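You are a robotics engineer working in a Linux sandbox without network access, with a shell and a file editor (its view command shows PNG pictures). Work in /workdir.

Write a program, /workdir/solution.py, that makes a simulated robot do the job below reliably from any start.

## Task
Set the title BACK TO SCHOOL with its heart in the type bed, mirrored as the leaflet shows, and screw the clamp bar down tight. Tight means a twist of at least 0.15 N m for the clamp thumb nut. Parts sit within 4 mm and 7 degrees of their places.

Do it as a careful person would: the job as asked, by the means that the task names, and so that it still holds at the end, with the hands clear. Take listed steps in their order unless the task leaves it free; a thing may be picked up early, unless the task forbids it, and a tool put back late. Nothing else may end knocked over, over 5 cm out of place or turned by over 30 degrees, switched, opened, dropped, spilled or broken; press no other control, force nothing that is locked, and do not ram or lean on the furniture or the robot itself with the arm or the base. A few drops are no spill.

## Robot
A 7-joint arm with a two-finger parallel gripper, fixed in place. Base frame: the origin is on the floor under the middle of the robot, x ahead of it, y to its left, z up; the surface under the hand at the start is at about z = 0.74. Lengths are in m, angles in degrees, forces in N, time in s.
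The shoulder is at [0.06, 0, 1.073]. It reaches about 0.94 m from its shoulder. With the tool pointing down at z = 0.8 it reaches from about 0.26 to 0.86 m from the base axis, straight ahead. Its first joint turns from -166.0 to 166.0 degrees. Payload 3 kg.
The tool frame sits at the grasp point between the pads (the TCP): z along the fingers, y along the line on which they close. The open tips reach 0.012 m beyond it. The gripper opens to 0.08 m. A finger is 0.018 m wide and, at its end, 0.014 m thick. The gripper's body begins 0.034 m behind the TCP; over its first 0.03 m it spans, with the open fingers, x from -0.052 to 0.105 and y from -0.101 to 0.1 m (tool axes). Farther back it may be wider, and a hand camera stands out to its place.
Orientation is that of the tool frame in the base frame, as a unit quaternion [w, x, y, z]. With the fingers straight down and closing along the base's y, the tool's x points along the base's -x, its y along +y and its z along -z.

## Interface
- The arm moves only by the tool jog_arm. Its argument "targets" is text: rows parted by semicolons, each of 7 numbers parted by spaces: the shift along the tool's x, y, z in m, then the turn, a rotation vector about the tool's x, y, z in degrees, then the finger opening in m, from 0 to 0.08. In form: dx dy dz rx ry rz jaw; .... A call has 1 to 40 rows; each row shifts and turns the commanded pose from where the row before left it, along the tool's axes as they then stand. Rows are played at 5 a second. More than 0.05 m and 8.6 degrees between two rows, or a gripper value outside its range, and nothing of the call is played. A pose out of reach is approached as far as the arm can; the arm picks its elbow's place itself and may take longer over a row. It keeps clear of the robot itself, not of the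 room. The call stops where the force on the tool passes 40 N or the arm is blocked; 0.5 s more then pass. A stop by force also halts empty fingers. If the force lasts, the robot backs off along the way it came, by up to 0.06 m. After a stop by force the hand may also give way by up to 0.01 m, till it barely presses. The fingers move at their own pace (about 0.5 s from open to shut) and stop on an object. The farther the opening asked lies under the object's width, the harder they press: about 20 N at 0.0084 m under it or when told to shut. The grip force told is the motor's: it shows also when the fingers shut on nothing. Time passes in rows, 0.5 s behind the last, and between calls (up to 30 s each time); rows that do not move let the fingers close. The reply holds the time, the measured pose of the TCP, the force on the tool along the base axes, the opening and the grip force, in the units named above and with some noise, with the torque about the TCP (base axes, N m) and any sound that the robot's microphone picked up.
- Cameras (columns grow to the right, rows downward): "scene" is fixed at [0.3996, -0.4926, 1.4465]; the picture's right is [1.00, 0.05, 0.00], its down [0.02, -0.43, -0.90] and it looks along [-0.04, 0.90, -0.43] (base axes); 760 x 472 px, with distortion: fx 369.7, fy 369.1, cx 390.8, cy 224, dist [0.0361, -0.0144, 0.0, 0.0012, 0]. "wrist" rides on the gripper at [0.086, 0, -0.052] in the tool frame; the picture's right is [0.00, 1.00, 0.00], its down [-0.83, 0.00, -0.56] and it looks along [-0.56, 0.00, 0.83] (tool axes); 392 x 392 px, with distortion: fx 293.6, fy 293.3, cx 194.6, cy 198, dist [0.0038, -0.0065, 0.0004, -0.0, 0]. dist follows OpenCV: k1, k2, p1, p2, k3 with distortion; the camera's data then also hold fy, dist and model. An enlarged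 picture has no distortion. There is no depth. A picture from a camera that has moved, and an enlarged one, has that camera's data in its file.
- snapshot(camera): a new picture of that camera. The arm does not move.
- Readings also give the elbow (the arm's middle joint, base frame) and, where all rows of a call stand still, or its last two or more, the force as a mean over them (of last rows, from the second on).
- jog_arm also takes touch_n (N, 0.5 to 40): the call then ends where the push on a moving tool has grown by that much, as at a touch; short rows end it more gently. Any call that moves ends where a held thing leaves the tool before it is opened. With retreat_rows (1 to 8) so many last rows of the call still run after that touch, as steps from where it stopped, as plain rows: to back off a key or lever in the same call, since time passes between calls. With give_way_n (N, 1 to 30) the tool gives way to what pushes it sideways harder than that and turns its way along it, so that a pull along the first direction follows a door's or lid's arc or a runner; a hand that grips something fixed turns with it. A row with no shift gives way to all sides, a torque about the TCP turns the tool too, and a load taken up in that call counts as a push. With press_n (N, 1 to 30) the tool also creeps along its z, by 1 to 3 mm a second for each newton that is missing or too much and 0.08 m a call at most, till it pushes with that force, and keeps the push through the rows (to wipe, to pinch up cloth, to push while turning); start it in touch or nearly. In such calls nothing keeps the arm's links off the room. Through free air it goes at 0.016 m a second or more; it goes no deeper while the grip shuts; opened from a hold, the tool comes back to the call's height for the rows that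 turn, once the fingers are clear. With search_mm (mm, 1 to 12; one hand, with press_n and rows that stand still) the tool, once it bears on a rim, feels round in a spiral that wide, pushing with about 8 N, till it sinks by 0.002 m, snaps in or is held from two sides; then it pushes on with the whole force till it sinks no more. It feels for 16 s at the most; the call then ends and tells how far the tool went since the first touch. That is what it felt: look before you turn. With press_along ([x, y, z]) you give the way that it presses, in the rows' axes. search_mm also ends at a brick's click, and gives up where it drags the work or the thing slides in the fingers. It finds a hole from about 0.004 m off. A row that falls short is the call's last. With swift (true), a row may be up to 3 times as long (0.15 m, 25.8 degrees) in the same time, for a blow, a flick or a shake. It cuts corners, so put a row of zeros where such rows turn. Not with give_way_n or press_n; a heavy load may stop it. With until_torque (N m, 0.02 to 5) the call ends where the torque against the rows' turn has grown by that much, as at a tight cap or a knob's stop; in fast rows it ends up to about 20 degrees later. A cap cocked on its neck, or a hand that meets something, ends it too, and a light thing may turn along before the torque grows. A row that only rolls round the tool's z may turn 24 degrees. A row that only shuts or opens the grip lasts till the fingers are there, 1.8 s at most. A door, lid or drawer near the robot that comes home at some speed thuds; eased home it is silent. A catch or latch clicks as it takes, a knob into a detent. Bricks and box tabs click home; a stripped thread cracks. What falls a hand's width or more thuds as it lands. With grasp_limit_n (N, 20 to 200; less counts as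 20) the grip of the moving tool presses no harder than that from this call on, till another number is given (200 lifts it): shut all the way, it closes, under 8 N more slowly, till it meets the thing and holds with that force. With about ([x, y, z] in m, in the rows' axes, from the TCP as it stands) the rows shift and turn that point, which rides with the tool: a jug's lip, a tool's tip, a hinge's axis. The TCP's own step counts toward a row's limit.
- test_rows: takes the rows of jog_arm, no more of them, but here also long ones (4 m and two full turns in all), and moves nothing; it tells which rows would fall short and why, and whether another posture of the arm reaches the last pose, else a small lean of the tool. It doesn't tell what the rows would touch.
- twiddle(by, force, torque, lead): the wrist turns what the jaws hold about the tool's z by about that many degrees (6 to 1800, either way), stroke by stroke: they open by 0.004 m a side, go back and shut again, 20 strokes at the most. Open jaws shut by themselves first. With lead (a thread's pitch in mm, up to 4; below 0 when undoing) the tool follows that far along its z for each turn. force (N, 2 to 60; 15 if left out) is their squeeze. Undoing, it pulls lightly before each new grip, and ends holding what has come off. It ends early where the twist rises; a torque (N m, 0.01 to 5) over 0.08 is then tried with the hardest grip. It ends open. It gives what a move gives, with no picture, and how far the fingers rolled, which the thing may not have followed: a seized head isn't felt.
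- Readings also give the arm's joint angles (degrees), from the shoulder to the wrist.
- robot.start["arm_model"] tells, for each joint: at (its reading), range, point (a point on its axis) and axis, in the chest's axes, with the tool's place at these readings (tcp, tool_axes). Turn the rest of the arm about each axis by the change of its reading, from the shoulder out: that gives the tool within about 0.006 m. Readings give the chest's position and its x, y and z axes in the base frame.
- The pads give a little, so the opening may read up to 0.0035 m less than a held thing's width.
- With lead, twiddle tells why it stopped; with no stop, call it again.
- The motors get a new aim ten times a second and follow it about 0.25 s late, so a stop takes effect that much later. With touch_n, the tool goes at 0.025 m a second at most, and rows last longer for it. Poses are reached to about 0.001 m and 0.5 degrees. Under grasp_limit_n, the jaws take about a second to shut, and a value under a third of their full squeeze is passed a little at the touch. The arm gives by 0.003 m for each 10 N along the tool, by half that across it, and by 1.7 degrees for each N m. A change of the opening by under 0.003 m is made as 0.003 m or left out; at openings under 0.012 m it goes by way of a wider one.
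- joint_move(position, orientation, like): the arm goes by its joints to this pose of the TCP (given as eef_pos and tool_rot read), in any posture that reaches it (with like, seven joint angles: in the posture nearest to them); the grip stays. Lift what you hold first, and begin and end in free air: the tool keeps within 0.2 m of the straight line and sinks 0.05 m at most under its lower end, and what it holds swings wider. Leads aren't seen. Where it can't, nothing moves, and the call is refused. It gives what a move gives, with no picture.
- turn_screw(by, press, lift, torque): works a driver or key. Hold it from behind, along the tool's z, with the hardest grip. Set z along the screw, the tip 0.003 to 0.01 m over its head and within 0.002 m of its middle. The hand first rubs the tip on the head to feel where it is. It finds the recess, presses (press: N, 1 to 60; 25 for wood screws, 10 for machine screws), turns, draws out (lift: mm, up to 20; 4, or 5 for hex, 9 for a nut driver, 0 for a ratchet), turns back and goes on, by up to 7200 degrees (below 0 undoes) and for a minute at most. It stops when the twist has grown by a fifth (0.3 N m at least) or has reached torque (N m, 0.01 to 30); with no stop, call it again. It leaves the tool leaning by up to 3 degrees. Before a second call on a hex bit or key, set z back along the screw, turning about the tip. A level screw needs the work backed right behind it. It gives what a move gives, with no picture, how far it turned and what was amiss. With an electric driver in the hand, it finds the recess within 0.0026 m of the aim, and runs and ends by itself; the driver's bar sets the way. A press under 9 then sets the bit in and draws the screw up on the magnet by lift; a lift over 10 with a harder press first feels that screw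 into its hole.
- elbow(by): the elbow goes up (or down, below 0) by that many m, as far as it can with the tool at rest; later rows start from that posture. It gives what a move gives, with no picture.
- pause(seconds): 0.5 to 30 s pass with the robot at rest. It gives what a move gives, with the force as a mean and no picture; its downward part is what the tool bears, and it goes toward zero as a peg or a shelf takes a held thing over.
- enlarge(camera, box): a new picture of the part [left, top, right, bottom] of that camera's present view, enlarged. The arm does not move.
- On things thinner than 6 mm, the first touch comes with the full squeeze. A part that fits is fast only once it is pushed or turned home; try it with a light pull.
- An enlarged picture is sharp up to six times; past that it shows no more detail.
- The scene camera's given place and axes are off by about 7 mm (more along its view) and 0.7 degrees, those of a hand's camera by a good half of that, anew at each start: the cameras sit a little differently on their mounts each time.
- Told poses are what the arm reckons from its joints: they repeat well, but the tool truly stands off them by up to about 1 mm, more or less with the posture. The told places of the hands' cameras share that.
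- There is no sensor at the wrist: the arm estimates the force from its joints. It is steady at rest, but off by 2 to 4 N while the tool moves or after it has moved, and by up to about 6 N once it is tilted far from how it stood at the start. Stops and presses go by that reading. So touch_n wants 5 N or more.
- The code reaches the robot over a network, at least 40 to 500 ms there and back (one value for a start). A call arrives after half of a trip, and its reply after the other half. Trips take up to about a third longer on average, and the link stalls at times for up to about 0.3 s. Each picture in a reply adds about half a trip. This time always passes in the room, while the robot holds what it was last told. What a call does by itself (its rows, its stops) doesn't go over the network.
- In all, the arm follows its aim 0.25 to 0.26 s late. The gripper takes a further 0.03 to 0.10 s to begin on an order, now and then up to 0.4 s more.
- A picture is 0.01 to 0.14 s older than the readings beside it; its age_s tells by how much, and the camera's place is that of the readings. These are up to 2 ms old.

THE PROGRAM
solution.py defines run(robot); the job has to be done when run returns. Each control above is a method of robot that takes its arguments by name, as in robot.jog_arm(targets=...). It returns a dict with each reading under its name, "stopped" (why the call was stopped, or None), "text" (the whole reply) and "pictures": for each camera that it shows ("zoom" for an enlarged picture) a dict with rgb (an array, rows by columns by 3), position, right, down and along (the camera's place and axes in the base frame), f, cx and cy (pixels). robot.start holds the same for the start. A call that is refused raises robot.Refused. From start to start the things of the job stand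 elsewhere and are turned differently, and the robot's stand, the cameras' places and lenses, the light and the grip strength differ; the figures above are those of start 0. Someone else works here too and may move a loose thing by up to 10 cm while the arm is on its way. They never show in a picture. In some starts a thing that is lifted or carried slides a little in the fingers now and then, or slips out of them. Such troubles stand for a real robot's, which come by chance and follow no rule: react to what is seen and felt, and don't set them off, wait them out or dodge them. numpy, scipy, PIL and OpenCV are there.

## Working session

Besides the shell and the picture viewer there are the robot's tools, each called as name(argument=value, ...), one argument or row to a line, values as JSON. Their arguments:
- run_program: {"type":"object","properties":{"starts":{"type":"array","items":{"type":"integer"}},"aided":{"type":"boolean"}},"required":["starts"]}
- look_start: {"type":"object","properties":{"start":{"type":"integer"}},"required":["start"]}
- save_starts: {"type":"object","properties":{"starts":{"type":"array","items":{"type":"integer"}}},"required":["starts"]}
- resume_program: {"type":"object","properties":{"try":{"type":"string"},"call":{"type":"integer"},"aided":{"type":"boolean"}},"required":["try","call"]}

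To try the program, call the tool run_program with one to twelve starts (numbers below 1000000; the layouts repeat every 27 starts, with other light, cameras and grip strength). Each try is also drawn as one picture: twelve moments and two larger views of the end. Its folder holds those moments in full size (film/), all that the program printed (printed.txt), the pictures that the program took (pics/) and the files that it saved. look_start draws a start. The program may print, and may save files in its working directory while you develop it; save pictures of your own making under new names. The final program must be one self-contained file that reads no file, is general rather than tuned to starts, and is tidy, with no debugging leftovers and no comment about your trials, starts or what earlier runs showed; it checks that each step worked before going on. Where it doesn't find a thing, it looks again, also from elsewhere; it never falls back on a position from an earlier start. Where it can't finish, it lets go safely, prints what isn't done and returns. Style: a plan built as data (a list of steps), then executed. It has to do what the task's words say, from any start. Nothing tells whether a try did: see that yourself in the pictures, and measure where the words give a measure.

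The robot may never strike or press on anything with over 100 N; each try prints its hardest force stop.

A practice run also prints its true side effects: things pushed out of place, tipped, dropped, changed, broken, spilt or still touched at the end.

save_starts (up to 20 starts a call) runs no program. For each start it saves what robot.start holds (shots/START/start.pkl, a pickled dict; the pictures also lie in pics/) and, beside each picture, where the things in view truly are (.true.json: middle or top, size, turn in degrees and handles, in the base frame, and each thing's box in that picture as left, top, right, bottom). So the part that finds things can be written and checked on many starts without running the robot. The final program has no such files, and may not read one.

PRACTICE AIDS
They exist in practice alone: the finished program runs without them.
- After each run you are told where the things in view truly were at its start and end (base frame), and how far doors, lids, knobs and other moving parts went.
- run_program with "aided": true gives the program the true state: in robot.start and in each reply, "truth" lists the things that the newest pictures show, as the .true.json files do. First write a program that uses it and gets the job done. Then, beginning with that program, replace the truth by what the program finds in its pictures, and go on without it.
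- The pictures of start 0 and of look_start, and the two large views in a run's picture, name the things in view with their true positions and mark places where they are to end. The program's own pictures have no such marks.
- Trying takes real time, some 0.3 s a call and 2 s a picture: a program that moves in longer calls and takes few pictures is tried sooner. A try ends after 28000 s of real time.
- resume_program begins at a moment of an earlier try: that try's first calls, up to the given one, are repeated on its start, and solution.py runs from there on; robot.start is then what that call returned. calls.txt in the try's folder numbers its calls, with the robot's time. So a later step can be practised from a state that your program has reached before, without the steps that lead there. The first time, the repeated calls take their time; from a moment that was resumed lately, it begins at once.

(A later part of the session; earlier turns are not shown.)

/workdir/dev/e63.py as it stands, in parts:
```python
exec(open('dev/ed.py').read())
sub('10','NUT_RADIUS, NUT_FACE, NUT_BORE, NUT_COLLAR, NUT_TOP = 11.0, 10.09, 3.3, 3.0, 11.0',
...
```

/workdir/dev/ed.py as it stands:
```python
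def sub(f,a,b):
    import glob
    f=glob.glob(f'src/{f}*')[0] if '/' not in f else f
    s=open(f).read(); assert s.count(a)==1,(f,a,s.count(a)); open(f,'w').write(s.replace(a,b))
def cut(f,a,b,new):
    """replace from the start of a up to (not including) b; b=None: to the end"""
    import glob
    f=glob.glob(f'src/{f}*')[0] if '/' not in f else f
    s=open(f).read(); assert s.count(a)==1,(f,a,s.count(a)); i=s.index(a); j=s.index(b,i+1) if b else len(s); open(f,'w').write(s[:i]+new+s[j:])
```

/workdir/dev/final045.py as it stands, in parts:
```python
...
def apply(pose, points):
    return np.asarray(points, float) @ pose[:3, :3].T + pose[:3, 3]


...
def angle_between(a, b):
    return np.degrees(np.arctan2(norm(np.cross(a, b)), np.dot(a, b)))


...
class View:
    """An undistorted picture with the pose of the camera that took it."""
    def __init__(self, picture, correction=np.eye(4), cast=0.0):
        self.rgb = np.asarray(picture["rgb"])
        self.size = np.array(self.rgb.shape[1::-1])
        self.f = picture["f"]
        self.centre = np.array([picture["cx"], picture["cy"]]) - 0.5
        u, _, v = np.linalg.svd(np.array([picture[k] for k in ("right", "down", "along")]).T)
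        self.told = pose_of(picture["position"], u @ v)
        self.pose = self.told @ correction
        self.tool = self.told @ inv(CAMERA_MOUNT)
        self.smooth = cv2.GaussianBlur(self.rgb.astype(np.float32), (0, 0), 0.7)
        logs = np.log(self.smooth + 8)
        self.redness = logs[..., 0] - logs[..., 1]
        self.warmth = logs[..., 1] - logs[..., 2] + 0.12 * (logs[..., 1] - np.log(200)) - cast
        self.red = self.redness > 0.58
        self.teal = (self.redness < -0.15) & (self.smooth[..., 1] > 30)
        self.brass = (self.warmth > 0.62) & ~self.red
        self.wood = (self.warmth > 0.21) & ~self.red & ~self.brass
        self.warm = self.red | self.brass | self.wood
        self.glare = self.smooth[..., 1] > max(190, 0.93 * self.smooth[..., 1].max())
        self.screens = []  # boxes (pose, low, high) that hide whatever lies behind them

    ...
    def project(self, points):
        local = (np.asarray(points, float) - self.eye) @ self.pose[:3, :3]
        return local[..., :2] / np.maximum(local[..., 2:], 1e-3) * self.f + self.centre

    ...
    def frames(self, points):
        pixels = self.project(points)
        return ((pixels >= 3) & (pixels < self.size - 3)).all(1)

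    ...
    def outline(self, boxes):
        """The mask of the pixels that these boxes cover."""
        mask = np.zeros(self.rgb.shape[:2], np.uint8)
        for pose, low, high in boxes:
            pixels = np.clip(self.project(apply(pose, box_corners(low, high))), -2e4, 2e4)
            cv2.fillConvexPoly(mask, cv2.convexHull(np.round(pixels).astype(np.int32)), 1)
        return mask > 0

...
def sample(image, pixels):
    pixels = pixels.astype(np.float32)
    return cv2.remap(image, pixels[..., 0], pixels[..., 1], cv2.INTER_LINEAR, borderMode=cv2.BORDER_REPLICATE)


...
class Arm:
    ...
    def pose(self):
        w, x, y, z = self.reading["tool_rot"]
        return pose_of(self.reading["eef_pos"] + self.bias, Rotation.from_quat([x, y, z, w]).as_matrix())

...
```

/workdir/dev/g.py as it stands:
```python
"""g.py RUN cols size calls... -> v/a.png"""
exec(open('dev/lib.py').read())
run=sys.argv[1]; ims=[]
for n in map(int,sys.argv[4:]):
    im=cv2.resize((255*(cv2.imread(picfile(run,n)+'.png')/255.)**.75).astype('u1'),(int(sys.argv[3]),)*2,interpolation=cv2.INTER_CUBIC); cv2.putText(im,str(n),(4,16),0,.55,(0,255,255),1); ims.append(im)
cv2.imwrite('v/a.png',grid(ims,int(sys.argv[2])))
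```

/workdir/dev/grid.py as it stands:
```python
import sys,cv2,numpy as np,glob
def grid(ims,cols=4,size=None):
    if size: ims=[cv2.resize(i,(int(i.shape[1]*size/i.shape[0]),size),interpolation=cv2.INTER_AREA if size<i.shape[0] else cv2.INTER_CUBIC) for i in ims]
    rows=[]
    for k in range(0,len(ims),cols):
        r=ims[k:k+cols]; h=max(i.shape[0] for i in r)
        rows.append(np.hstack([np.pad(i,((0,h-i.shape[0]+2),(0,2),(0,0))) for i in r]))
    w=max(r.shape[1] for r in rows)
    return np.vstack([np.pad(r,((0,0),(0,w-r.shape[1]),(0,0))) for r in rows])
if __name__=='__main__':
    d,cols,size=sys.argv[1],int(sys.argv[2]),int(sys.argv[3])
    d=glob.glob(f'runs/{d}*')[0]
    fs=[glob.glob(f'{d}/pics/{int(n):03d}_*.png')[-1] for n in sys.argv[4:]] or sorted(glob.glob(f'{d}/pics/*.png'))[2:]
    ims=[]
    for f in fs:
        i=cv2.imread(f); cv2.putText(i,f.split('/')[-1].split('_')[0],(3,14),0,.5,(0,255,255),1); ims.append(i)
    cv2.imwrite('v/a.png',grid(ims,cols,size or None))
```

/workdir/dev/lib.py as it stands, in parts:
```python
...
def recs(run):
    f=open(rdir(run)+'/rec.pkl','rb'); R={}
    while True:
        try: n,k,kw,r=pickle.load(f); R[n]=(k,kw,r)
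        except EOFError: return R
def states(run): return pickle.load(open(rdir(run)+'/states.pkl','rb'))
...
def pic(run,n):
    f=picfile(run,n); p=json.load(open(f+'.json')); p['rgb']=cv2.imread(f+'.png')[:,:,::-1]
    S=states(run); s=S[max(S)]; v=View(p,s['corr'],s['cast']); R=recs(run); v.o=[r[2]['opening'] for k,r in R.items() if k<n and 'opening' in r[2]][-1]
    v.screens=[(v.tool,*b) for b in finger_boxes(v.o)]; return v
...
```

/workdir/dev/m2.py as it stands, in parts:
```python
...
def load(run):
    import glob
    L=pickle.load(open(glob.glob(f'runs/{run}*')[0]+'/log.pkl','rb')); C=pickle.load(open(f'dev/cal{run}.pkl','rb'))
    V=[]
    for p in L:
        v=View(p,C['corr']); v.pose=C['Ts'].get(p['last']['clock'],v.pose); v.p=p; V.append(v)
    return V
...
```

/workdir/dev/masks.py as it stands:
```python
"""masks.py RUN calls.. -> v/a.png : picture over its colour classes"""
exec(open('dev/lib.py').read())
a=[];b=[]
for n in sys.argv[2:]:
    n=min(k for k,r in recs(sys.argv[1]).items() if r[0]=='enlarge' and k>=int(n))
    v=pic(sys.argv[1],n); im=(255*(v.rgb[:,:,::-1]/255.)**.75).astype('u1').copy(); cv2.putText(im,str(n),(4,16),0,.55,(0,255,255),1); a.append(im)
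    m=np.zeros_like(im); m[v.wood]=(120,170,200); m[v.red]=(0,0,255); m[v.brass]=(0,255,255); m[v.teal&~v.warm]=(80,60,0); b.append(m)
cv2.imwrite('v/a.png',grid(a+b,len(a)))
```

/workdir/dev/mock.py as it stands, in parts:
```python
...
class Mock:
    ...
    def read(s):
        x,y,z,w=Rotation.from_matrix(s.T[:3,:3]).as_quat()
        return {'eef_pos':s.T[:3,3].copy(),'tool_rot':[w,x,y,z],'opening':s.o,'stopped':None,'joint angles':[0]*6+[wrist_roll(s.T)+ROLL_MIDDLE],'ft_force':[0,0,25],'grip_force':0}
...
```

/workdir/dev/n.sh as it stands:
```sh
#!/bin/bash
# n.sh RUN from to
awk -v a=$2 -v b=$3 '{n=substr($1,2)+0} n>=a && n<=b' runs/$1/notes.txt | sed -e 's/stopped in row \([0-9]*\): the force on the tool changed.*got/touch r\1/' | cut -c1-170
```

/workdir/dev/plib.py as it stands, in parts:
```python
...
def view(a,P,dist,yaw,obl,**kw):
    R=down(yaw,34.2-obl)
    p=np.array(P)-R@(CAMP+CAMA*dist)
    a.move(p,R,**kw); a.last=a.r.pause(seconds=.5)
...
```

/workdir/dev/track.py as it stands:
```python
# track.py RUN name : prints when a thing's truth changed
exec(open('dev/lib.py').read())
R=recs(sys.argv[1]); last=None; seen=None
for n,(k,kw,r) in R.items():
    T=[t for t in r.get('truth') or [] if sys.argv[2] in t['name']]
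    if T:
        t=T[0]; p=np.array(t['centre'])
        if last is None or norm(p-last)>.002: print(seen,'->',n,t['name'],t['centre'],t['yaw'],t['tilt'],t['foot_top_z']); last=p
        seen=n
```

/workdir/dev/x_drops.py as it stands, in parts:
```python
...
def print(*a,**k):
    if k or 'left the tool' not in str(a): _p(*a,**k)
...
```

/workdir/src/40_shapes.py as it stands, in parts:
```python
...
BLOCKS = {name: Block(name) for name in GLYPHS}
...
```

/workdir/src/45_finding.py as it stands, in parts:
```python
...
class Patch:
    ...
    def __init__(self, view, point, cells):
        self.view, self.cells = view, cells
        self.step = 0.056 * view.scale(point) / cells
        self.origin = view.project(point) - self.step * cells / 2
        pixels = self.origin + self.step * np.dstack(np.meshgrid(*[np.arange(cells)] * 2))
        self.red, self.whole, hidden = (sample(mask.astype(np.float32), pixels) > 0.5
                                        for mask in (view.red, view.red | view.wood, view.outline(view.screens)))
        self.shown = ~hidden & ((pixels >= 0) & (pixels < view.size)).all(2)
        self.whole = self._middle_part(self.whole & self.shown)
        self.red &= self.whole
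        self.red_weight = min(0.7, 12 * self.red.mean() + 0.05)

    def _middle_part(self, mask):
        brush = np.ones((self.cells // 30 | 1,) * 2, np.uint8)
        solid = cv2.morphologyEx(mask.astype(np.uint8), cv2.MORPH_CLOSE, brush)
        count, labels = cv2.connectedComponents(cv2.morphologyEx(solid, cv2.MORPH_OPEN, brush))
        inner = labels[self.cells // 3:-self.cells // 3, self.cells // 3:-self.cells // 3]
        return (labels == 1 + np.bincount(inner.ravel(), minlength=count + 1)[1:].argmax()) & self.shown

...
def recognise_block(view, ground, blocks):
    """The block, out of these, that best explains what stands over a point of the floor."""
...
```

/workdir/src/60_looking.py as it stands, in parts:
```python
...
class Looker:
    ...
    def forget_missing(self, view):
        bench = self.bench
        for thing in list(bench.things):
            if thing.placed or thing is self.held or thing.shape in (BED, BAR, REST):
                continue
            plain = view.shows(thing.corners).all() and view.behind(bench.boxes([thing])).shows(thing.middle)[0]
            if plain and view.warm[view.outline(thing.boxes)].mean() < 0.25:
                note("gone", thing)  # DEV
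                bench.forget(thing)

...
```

View /workdir/v/a.png

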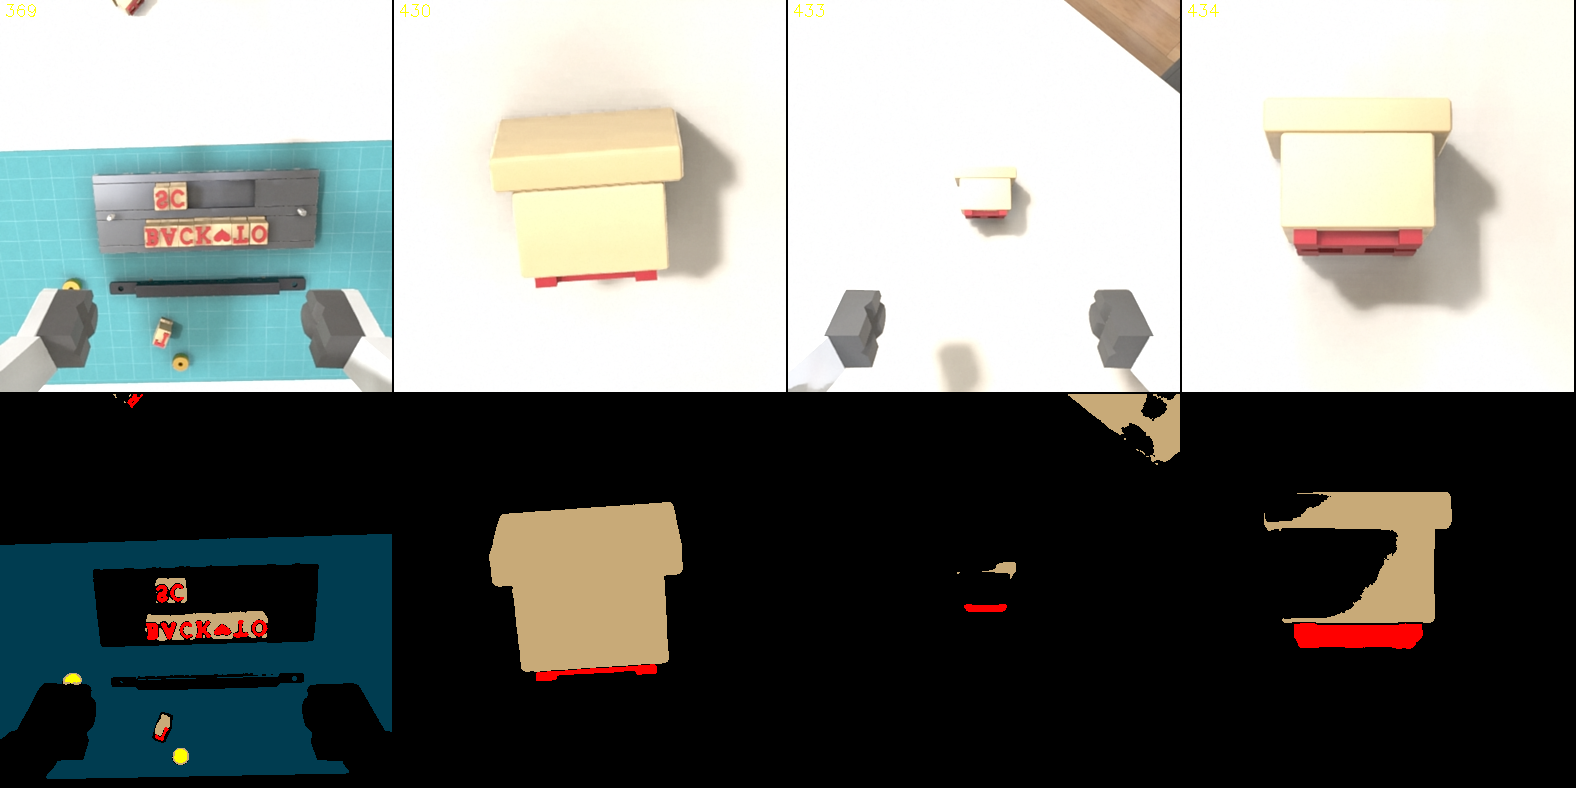

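```bash
cd /workdir; cat > dev/t64.py <<'E'
exec(open('dev/lib.py').read())
v=pic('046_start1007',434)
for p in ((130,170),(160,150),(230,200),(200,110),(60,60),(330,60),(300,200),(200,290),(60,330),(330,350)):
    print(p,v.smooth[p[1],p[0]],round(float(v.warmth[p[1],p[0]]),3),round(float(v.redness[p[1],p[0]]),3))
print('cast',states('046_start1007')[5]['cast'])
v=pic('046_start1007',408)
for p in ((196,196),(60,60)):
    print(p,v.smooth[p[1],p[0]],round(float(v.warmth[p[1],p[0]]),3),round(float(v.redness[p[1],p[0]]),3))
# table warmth per run from survey pictures
for d in sorted(glob.glob('runs/02[467]_*')+glob.glob('runs/046_*')):
    run=d[5:]; R=recs(run); ks=[k for k,r in R.items() if r[0]=='enlarge']; fs=sorted(glob.glob(d+'/pics/*_zoom.json'),key=lambda f:int(f.split('/')[-1].split('_')[0]))
    S=states(run); s=S[max(k for k in S if k<100)]
    W=[];G=[]
    for k,f in list(zip(ks,fs[len(fs)-len(ks):]))[3:7]:
        if R[k][1].get('box',[0,0,0,0])[2]<390 or R[k][1]['box'][0]>0: continue
        p=json.load(open(f)); p['rgb']=cv2.imread(f[:-5]+'.png')[:,:,::-1]; v=View(p,s['corr'],s['cast'])
        P=apply(s['mat'],np.dstack([*np.meshgrid(np.arange(-.3,.3,.004),np.arange(-.33,-.18,.004)),np.zeros((38,150))]).reshape(-1,3))
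        u=v.project(P)[v.frames(P)].astype(int); u=u[u[:,1]<280]
        W.append(v.warmth[u[:,1],u[:,0]]); G.append(v.smooth[u[:,1],u[:,0]])
    W=np.concatenate(W);G=np.concatenate(G); ok=G[:,2]>0.85*np.median(G[:,2])
    print(run,'cast %.3f'%s['cast'],np.median(G,0),'warmth pct',np.percentile(W[ok],[5,50,95,99]).round(3), 'bright',np.percentile(W[ok&(G[:,0]>250)],[50,99]).round(3) if (ok&(G[:,0]>250)).sum()>50 else '')
E
python3 dev/t64.py
```

```text
(130, 170) [254.83 254.6  232.81] 0.117 0.001
(160, 150) [254.62 254.85 228.66] 0.135 -0.001
(230, 200) [254.35 253.79 194.57] 0.286 0.002
(200, 110) [254.61 254.93 192.65] 0.301 -0.001
(60, 60) [254.83 254.95 255.  ] 0.03 -0.0
(330, 60) [255.  255.  239.9] 0.089 -0.0
(300, 200) [142.65 132.43 117.65] 0.066 0.07
(200, 290) [134.23 122.11 107.56] 0.064 0.089
(60, 330) [254.99 254.99 254.99] 0.03 0.0
(330, 350) [254.14 254.18 252.29] 0.037 -0.0
cast 0.002605446135085253
(196, 196) [184.61  81.71  71.47] 0.022 0.764
(60, 60) [255. 255. 255.] 0.03 -0.0
024_start109 cast -0.009 [215.72 199.19 180.57] warmth pct [0.09 0.11 0.12 0.12] bright 
024_start111 cast -0.059 [178.51 172.53 162.82] warmth pct [0.09 0.1  0.12 0.13] bright 
024_start113 cast -0.028 [206.64 188.5  173.19] warmth pct [0.09 0.11 0.12 0.13] bright 
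024_start115 cast 0.074 [254.46 242.43 212.63] warmth pct [0.05 0.08 0.1  0.11] bright [0.08 0.11]
024_start116 cast 0.049 [251.13 233.83 205.45] warmth pct [0.07 0.1  0.11 0.12] bright [0.1  0.11]
024_start117 cast 0.006 [212.06 191.   168.55] warmth pct [0.09 0.11 0.13 0.14] bright [0.13 0.13]
024_start119 cast 0.029 [250.38 232.03 206.56] warmth pct [0.1  0.1  0.12 0.12] bright [0.11 0.12]
024_start126 cast -0.030 [203.36 193.23 178.44] warmth pct [0.1  0.11 0.12 0.13] bright 
024_start128 cast -0.009 [228.62 211.72 196.91] warmth pct [0.07 0.09 0.11 0.12] bright [0.1  0.11]
024_start129 cast -0.030 [184.04 169.83 154.73] warmth pct [0.09 0.11 0.12 0.13] bright 
024_start130 cast 0.016 [218.96 206.23 184.58] warmth pct [0.07 0.1  0.12 0.12] bright 
024_start134 cast -0.063 [200.54 192.89 184.11] warmth pct [0.1  0.11 0.12 0.12] bright 
026_start165 cast -0.030 [202.93 189.88 174.57] warmth pct [0.09 0.11 0.12 0.13] bright 
026_start166 cast 0.004 [212.79 195.06 175.99] warmth pct [0.08 0.1  0.12 0.12] bright 
026_start167 cast -0.052 [189.22 180.69 167.41] warmth pct [0.1  0.12 0.13 0.14] bright 
026_start172 cast 0.018 [207.39 186.63 164.43] warmth pct [0.09 0.1  0.11 0.12] bright 
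026_start173 cast 0.044 [252.5  235.23 210.08] warmth pct [0.06 0.1  0.11 0.12] bright [0.1  0.12]
026_start175 cast 0.010 [235.76 220.32 200.32] warmth pct [0.08 0.1  0.11 0.12] bright [0.09 0.1 ]
026_start176 cast -0.025 [205.6  202.75 187.46] warmth pct [0.1  0.11 0.12 0.12] bright 
026_start177 cast -0.052 [221.1  216.68 210.26] warmth pct [0.08 0.1  0.11 0.11] bright 
026_start178 cast -0.015 [214.18 199.37 183.48] warmth pct [0.09 0.1  0.11 0.11] bright 
026_start180 cast -0.060 [218.28 209.54 200.21] warmth pct [0.1  0.12 0.12 0.13] bright 
026_start181 cast 0.027 [207.41 186.35 161.77] warmth pct [0.09 0.11 0.12 0.12] bright 
026_start186 cast 0.046 [243.73 227.15 200.46] warmth pct [0.08 0.09 0.11 0.12] bright [0.09 0.1 ]
027_start189 cast -0.026 [196.26 188.23 171.76] warmth pct [0.1  0.11 0.12 0.13] bright 
027_start190 cast 0.023 [233.27 216.07 194.2 ] warmth pct [0.08 0.09 0.12 0.12] bright 
027_start191 cast 0.047 [252.58 222.17 194.38] warmth pct [0.08 0.1  0.13 0.13] bright [0.1  0.13]
027_start194 cast 0.023 [226.85 209.29 186.51] warmth pct [0.07 0.09 0.1  0.11] bright [0.09 0.09]
027_start195 cast 0.058 [253.66 245.64 219.11] warmth pct [0.01 0.07 0.1  0.11] bright [0.07 0.11]
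027_start196 cast 0.023 [222.43 205.4  181.41] warmth pct [0.09 0.1  0.12 0.12] bright 
027_start197 cast -0.043 [231.38 218.82 207.7 ] warmth pct [0.1  0.11 0.12 0.12] bright [0.11 0.12]
027_start198 cast 0.027 [231.78 213.81 188.69] warmth pct [0.1  0.11 0.12 0.12] bright [0.12 0.12]
027_start205 cast 0.009 [205.62 190.06 167.93] warmth pct [0.1  0.11 0.12 0.12] bright 
027_start206 cast -0.024 [249.21 241.93 231.04] warmth pct [0.06 0.09 0.11 0.11] bright [0.09 0.11]
027_start209 cast 0.031 [239.38 223.75 200.08] warmth pct [0.08 0.09 0.11 0.11] bright [0.09 0.1 ]
027_start212 cast 0.007 [199.86 178.59 158.12] warmth pct [0.09 0.1  0.12 0.12] bright 
046_start1000 cast -0.030 [236.17 218.13 203.52] warmth pct [0.1  0.11 0.12 0.13] bright [0.12 0.13]
046_start1002 cast -0.012 [216.42 202.62 185.71] warmth pct [0.08 0.1  0.11 0.12] bright 
046_start1007 cast 0.003 [254.75 254.74 254.71] warmth pct [0.03 0.03 0.04 0.1 ] bright [0.03 0.1 ]
046_start1009 cast 0.008 [222.23 203.37 181.97] warmth pct [0.09 0.11 0.12 0.12] bright 
046_start1012 cast -0.026 [230.99 221.32 207.51] warmth pct [0.09 0.11 0.13 0.13] bright [0.11 0.12]
046_start1013 cast -0.028 [214.63 192.62 175.96] warmth pct [0.1  0.12 0.13 0.14] bright 
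046_start1015 cast 0.001 [219.34 206.91 188.53] warmth pct [0.08 0.1  0.11 0.12] bright 
046_start1017 cast -0.065 [191.02 183.43 174.82] warmth pct [0.09 0.11 0.13 0.13] bright 
046_start1020 cast -0.019 [223.75 210.85 194.26] warmth pct [0.09 0.11 0.12 0.12] bright [0.11 0.12]
046_start1024 cast 0.004 [231.35 218.18 198.17] warmth pct [0.1  0.11 0.12 0.13] bright [0.12 0.13]
```

```bash
cd /workdir && cp -r src dev/src046 && cat > dev/e64.py <<'E'
exec(open('dev/ed.py').read())
sub('30','''        self.wood = (self.warmth > 0.21) & ~self.red & ~self.brass
        self.warm = self.red | self.brass | self.wood
''','''        washed_out = self.smooth[..., 1] > 251
        self.wood = (self.warmth > np.where(washed_out, 0.15, 0.21)) & ~self.red & ~self.brass
        self.warm = self.red | self.brass | self.wood
        self.pale = washed_out & (self.warmth > 0.06) & ~self.warm  # may be wood as well as table
''')
sub('45','''        self.red, self.whole, hidden = (sample(mask.astype(np.float32), pixels) > 0.5
                                        for mask in (view.red, view.red | view.wood, view.outline(view.screens)))
        self.shown = ~hidden & ((pixels >= 0) & (pixels < view.size)).all(2)
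        self.whole = self._middle_part(self.whole & self.shown)
''','''        masks = view.red, view.red | view.wood, view.pale, view.outline(view.screens)
        self.red, self.whole, pale, hidden = (sample(mask.astype(np.float32), pixels) > 0.5 for mask in masks)
        self.shown = ~hidden & ~pale & ((pixels >= 0) & (pixels < view.size)).all(2)
        self.whole = self._middle_part((self.whole & self.shown) | pale)
''')
sub('60','''view.warm[view.outline(thing.boxes)].mean() < 0.25''','''(view.warm | view.pale)[view.outline(thing.boxes)].mean() < 0.25''')
E
cat > dev/t65.py <<'E'
exec(open('dev/lib.py').read())
for n in (408,430,434,441,451,455,469,483):
    v=pic('046_start1007',n); t=recognise_block(v,np.array([.405,.23,.74]),BLOCKS.values())
    print(n,t.shape.name,(t.middle*1e3).round(1),round(angle_between(t.pose[:3,2],Z)),round(t.match,2),t.legible)
E
python3 dev/e64.py && python3 dev/t65.py
```

```text
408 L [405.2 230.5 745. ] 44 0.4 True
430 H [405.4 230.1 748.9] 92 0.86 False
434 H [405.5 230.  749.8] 93 0.85 False
441 K [405.5 229.9 748.1] 89 0.7 False
451 K [405.2 230.1 749.6] 93 0.85 False
455 B [405.3 230.1 750.4] 88 0.82 False
469 L [403.2 242.3 735.8] 8 0.36 True
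483 B [405.6 229.9 749. ] 87 0.71 False
```

```bash
cd /workdir && for s in 1012 1002 1013 1024; do echo == $s; python3 dev/track.py 046_start$s nut | cut -c1-100; n=$(grep "DROP nut" runs/046_start$s/notes.txt | head -1 | cut -d' ' -f1 | tr -d '#'); bash dev/n.sh 046_start$s $n 9999 | grep "nut\|grasp\|shut\|drag\|PRINT" | grep -v "=====" | cut -c1-130 | head -70; break; done
```

```text
== 1012
None -> 1 clamp thumb nut [0.571, 0.571, 0.751] -168.0 0 [0.746, 0.757]
748 -> 749 clamp thumb nut [0.57, 0.572, 0.787] -168.0 2 [0.781, 0.793]
750 -> 751 clamp thumb nut [0.587, 0.336, 0.772] -119.0 43 [0.759, 0.786]
781 -> 782 clamp thumb nut [0.587, 0.336, 0.768] -117.0 0 [0.763, 0.774]
799 -> 800 clamp thumb nut [0.614, 0.335, 0.768] -116.0 0 [0.763, 0.774]
801 -> 802 clamp thumb nut [0.613, 0.344, 0.757] 136.0 90 [0.743, 0.77]
816 -> 817 clamp thumb nut [0.622, 0.339, 0.758] -22.0 102 [0.742, 0.774]
818 -> 819 clamp thumb nut [0.628, 0.331, 0.757] -42.0 90 [0.746, 0.768]
832 -> 833 clamp thumb nut [0.626, 0.332, 0.757] -42.0 90 [0.743, 0.77]
850 -> 851 clamp thumb nut [0.628, 0.341, 0.759] -93.0 113 [0.745, 0.774]
851 -> 852 clamp thumb nut [0.612, 0.353, 0.754] -149.0 26 [0.743, 0.765]
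869 -> 870 clamp thumb nut [0.609, 0.35, 0.789] -150.0 26 [0.778, 0.8]
871 -> 872 clamp thumb nut [0.707, 0.342, 0.767] -147.0 1 [0.761, 0.773]
872 -> 873 clamp thumb nut [0.707, 0.342, 0.752] -147.0 1 [0.746, 0.758]
884 -> 885 clamp thumb nut [0.707, 0.342, 0.786] -148.0 0 [0.78, 0.791]
886 -> 887 clamp thumb nut [0.588, 0.297, 0.807] 123.0 0 [0.801, 0.812]
890 -> 891 clamp thumb nut [0.588, 0.297, 0.785] 122.0 0 [0.779, 0.791]
894 -> 895 clamp thumb nut [0.588, 0.296, 0.778] 122.0 0 [0.773, 0.784]
#692 DROP nut [115.  12.  60.]
#697 identify nut@[647.  282.5 750.3] yaw -150.2 tilt 179.0 m 0.90
#698 grasp False [-0.16  0.   -4.18] [-0.42  0.01 -0.91] 0.029 0.5942
#701 examine nut@[646.6 281.1 752. ] yaw -0.0 tilt 179.9 m 0.87 [   0.59   -1.21   -0.38   -0.9     1.1  -150.14]
#702 grasp False [ 0.53  0.   -3.72] [-0.42  0.   -0.91] 0.029 0.5951
#705 shut 0.021 0.022 26.7 [-0.51  0.08 -0.84 -0.07  0.03 -0.05]
#713 grasp False [5.71 0.   4.09] [-0.42 -0.   -0.91] 0.034 0.6029
#716 examine nut@[671.  261.2 750.7] yaw 120.5 tilt 90.0 m 0.70 [ 12.94   0.48  -3.34  49.69 -67.84  83.88]
#717 grasp False [6.71 0.   6.82] [-0.42 -0.   -0.91] 0.034 0.6794
#722 shut 0.0109 0.022 26.3 [ 0.57  0.73 -0.16 -0.23  0.06 -0.35]
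#724 PRINT start the right nut: the fingers did not shut on the nut
#725 grasp False [-11.92   0.     5.03] [-0.25 -0.26 -0.93] 0.034 0.648
#728 examine nut@[650.4 264.8 739.8] yaw 0.5 tilt 144.6 m 0.68 [   6.77  -12.75  -11.32   31.57 -108.8    56.82]
#729 grasp False [ 5.2   0.   -0.36] [-0.34  0.13 -0.93] 0.034 0.6051
#733 shut 0.0218 0.022 27 [ 0.25 -0.37 -0.71  0.01  0.02  0.01]
#741 grasp True [ 0.   0.  14.5] [ 0.  0. -1.] 0.034 0.6867
#744 examine nut@[571.  571.3 751.2] yaw 90.1 tilt 0.5 m 0.92 [ -1.14   0.38  -0.27   0.55   0.11 -59.82]
#745 grasp True [ 0.   0.  14.5] [ 0.  0. -1.] 0.034 0.6864
#748 shut 0.0212 0.022 26.6 [ 0.7   1.05  0.38 -0.04 -0.32 -0.08]
#752 DROP nut [106.   0.  61.]
#757 identify nut@[586.2 336.7 771.9] yaw 22.3 tilt 44.1 m 0.90
#761 examine nut@[586.4 336.4 772.5] yaw 52.4 tilt 43.8 m 0.91 [ 0.76 -0.74 -0.6  -0.36  0.32 40.1 ]
#765 drag nut@[585.9 336.1 773.5] yaw 52.4 tilt 43.8 m 0.90 [28.99 -7.72  0.  ] [-0.28  1.44  0.31 -0.02  0.26  0.11] [-0.4, -1.0,
#766 dragged [-26.18  15.83   1.51  -0.02   0.26   0.11] [0.6, -0.3, -0.8]
#774 identify nut@[586.6 336.5 771.5] yaw 33.7 tilt 36.5 m 0.91
#778 examine nut@[587.  336.1 771. ] yaw 33.8 tilt 36.6 m 0.90 [ 0.58 -1.38 -1.22  0.07  0.1  -0.01]
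#782 drag nut@[586.3 335.7 772.9] yaw 33.8 tilt 36.6 m 0.91 [28.99 -7.72  0.  ] [-0.21 -0.02  0.52  0.11 -0.04 -0.25] [0.3, -1.2, 
#783 dragged [-25.62  15.     1.62   0.11  -0.04  -0.25] [-0.6, -1.5, -1.4]
#791 identify nut@[587.  336.8 766.1] yaw 0.0 tilt 2.2 m 0.92
#795 examine nut@[587.7 336.1 767.5] yaw -90.1 tilt 0.4 m 0.92 [  0.86  -0.77  -0.09  -0.23  -0.43 -90.08]
#799 drag nut@[587.7 336.  767.5] yaw -90.1 tilt 0.0 m 0.92 [30.    0.04  0.  ] [ 0.42  0.71 -3.19  0.09  0.21  0.  ] [1.2, -1.5, 
#800 dragged [-20.47  20.55  -3.39   0.19   0.17   0.  ] [-0.9, 0.5, 2.3]
#808 identify nut@[610.3 341.7 765.4] yaw -84.3 tilt 146.6 m 0.69
#809 grasp False [ 5.21  0.   -3.48] [-0.25 -0.21 -0.95] 0.034 0.5459
#812 examine nut@[609.  343.  751.9] yaw 22.6 tilt 86.9 m 0.66 [ -9.42  -4.03  17.29 -31.35  92.   -57.67]
#816 drag nut@[603.6 343.4 757.3] yaw 22.6 tilt 86.9 m 0.69 [17.33 -9.98 -0.  ] [-0.25  0.5  -1.41 -0.09 -0.21  0.11] [-0.2, -0.2,
#817 dragged [-18.5    5.42  -3.21  -0.34  -0.23   0.11] [0.2, -2.0, 3.2]
#825 identify nut@[627.2 330.7 759.2] yaw 143.2 tilt 60.6 m 0.72
#829 examine nut@[629.1 329.8 748. ] yaw 145.3 tilt 67.4 m 0.70 [-3.12 -9.08 -4.96  6.98  2.64 -0.6 ]
#833 drag nut@[625.3 327.6 758.3] yaw 145.3 tilt 67.4 m 0.72 [21.18 21.24  0.  ] [-0.16  0.24  0.89  0.09  0.21  0.  ] [0.4, -0.3,
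#834 dragged [-0.17  3.21  1.09  0.19  0.17  0.  ] [-0.1, -0.6, -1.0]
#842 identify nut@[628.4 333.6 742.9] yaw 130.5 tilt 59.0 m 0.71
#846 examine nut@[628.5 334.  751.7] yaw 146.5 tilt 43.6 m 0.73 [  0.25  -8.86  -0.07 -15.68   6.36  17.73]
#847 grasp False [-6.8  -0.   15.65] [ 0.    0.39 -0.92] 0.034 0.6463
#851 shut 0.0107 0.022 27.2 [-0.72  0.25 -3.63  0.09 -0.08 -0.02]
#853 PRINT start the right nut: the fingers did not shut on the nut
#854 grasp False [-6.8  -0.   15.65] [ 0.    0.39 -0.92] 0.034 0.6463
#856 gone nut@[626.3 332.7 757.5] yaw 146.5 tilt 43.6 m 0.71
#857 identify nut@[611.4 353.2 754.2] yaw 174.1 tilt 26.2 m 0.89
#861 grasp False [ 2.41  0.   11.94] [ 0.   -0.06 -1.  ] 0.0256 0.5748
#864 examine nut@[612.  353.  753.5] yaw 123.2 tilt 26.1 m 0.86 [ -0.5   -1.97  -1.63  -0.15   0.02 -55.54]
#865 grasp False [ 2.23 -0.   13.32] [ 0.34  0.02 -0.94] 0.0256 0.5229
#869 shut 0.0207 0.022 27.1 [ 0.42 -0.05  0.11  0.08 -0.03  0.23]
#877 grasp True [ 0.   0.  14.5] [ 0.  0. -1.] 0.034 0.6507
#880 examine nut@[706.5 341.5 751.4] yaw 150.1 tilt 0.6 m 0.91 [ -1.1    0.29  -0.06   0.18   0.6  -76.5 ]
#881 grasp True [-0.   0.  14.5] [-0.  0. -1.] 0.034 0.6518
#884 shut 0.0208 0.022 27 [ 0.19 -0.2  -0.72 -0.11 -0.04  0.17]
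#901 nut [-0.18  0.59  6.58  0.65  0.19  0.  ] 0.9182
#902 grasp False [4.8  0.   8.09] [-0.34  0.   -0.94] 0.034 0.6023
#905 examine nut@[703.8 230.1 751.2] yaw -180.0 tilt 179.5 m 0.86 [ -1.71   2.11   2.12 -91.28 -74.98  67.33]
#906 grasp False [ 0.61  0.   -3.72] [-0.42 -0.   -0.91] 0.034 0.6063
#909 shut 0.021 0.022 26.9 [ 0.02 -0.41 -0.05  0.17 -0.09 -0.07]
#917 grasp False [-5.7  -0.    4.07] [-0.42  0.   -0.91] 0.034 0.5909
#920 examine nut@[685.5 220.7 750.9] yaw -151.3 tilt 31.3 m 0.73 [  15.81   -3.98    3.56   87.94 -106.72  -31.55]
#921 grasp True [ 0.   0.  14.5] [ 0.51 -0.09 -0.85] 0.034 0.5875
#925 shut 0 0.022 21.4 [ 0.32  0.44 -0.38 -0.19  0.04 -0.03]
#927 PRINT start the left nut: the fingers did not shut on the nut
#928 grasp True [-0.   0.  14.5] [ 0.49  0.18 -0.85] 0.0256 0.5875
#930 gone nut@[687.9 212.6 756.4] yaw -151.3 tilt 31.3 m 0.90
#934 identify nut@[682.5 234.5 749.1] yaw -180.0 tilt 0.2 m 0.92
```

```bash
cd /workdir; bash dev/n.sh 046_start1012 930 9999 | grep "nut\|grasp\|shut\|drag\|PRINT" | grep -v "=====" | cut -c1-130 | head -20; python3 dev/g.py 046_start1012 5 330 716 728 812 829 846 920 934 761 795 857; grep -n "class Nut" -A48 src/40_shapes.py
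```

```text
#930 gone nut@[687.9 212.6 756.4] yaw -151.3 tilt 31.3 m 0.90
#934 identify nut@[682.5 234.5 749.1] yaw -180.0 tilt 0.2 m 0.92
#935 grasp True [ 0.   0.  14.5] [-0.  0. -1.] 0.034 0.5862
#938 examine nut@[681.8 233.4 751.3] yaw 179.9 tilt 0.6 m 0.91 [ 0.15  1.02 -0.23  0.48 -0.37 -0.1 ]
#939 grasp True [ 0.   0.  14.5] [ 0. -0. -1.] 0.034 0.5856
#942 shut 0.0209 0.022 26.8 [ 0.92  0.11 -0.09 -0.08 -0.24 -0.13]
#946 DROP nut [38. 10. 60.]
#971 identify nut@[610.1 637.3 746.8] yaw 149.9 tilt 0.9 m 0.87
#975 grasp False [ 2.47  0.   15.13] [ 0.71  0.   -0.71] 0.034 0.6723
#978 examine nut@[611.2 636.5 746.4] yaw 59.9 tilt 0.8 m 0.90 [ -1.34   0.12  -0.4    0.03  -0.94 -89.98]
#978 PRINT start the left nut: there is no room or reach to take the nut
#983 examine nut@[610.7 637.  746.1] yaw 90.0 tilt 1.2 m 0.90 [-0.07  0.79  0.57  1.19  0.33 30.11]
#983 PRINT start the left nut: there is no room or reach to take the nut
#987 examine nut@[610.9 637.3 745.9] yaw -29.9 tilt 0.7 m 0.90 [  -0.01   -0.07    0.44    0.34    0.72 -119.9 ]
#987 PRINT start the left nut: there is no room or reach to take the nut
#991 examine nut@[610.8 637.  746.1] yaw -120.1 tilt 0.5 m 0.89 [  0.04  -0.57   0.62  -0.5   -0.18 -90.17]
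#991 PRINT start the left nut: there is no room or reach to take the nut
#991 PRINT Not done: start the left nut; tighten the left nut; inspect the work
183:class Nut(Shape):
184-    name = "nut"
185-    twins = tuple(pose_of(rotation=turn(Z, yaw)) for yaw in range(0, 360, 15))
186-    misfits = ((0, 0),)
187-
188-    def __init__(self):
189-        super().__init__([((-NUT_RADIUS, -NUT_RADIUS, 0), (NUT_RADIUS, NUT_RADIUS, NUT_TOP))])
190-        self.corners = np.vstack([along_circle(z * MM * Z, NUT_RADIUS * MM, 16)[0] for z in (0, NUT_TOP)])
191-        self.pinches = [Pinch(1, ((-5, -NUT_RADIUS, NUT_COLLAR), (5, NUT_RADIUS, NUT_TOP)))]
192-
193-    def edges(self, eye):
194-        def rim(height, radius, count, whole):
195-            points, tangents = along_circle(height * MM * Z, radius * MM, count)
196-            seen = whole | ((unit(points * [1, 1, 0]) * unit(eye - points)).sum(1) > 0.15)
197-            return points[seen], tangents[seen]
198-
199-        rise, knurl = unit(eye - self.middle)[2], NUT_RADIUS - 0.15
200-        sides = cylinder_sides(np.zeros(3), NUT_RADIUS * MM, NUT_COLLAR * MM, (NUT_TOP - 1) * MM, eye)
201-        top = rim(NUT_TOP, NUT_FACE, 48, True) if rise > 0 else rim(NUT_TOP - 1, knurl, 48, False)
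202-        hub = [rim(0, NUT_HUB, 48, rise < 0)] if rise < 0.3 else []
203-        return joined(top, rim(NUT_TOP * (rise > 0), NUT_BORE, 32, True), rim(NUT_COLLAR, knurl, 48, rise < 0),
204-                      along_lines(sides, MM, 0.5 * MM), *hub)
205-
206-
207-class Mat(Shape):
208-    def __init__(self):
209-        x, y = MAT_HALF
210-        super().__init__([((-x, -y, 0), (x, y, MAT_TOP))])
211-
212-    def edges(self, _eye):
213-        return along_lines([ends for ends, a, b in box_edges(*self.boxes[0]) if (a + b)[2] > 0], 8 * MM, 5 * MM)
214-
215-
216-class Fingers(Shape):
217-    def __init__(self, opening):
218-        super().__init__(np.divide(finger_boxes(opening), MM))
219-        self.lines = [(np.multiply(line, MM) + opening / 2 * Y) * [1, side, 1]
220-                      for line in FINGER_LINES for side in (-1, 1)]
221-
222-    def edges(self, _eye):
223-        return along_lines(self.lines, 0.7 * MM, 1.3 * MM)
224-
225-
226-def finger_boxes(opening):
227-    return [np.sort((np.multiply(box, MM) + opening / 2 * Y) * [1, side, 1], axis=0)
228-            for box in FINGER_BOXES for side in (-1, 1)]
229-
230-
231-BLOCKS = {name: Block(name) for name in GLYPHS}
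```

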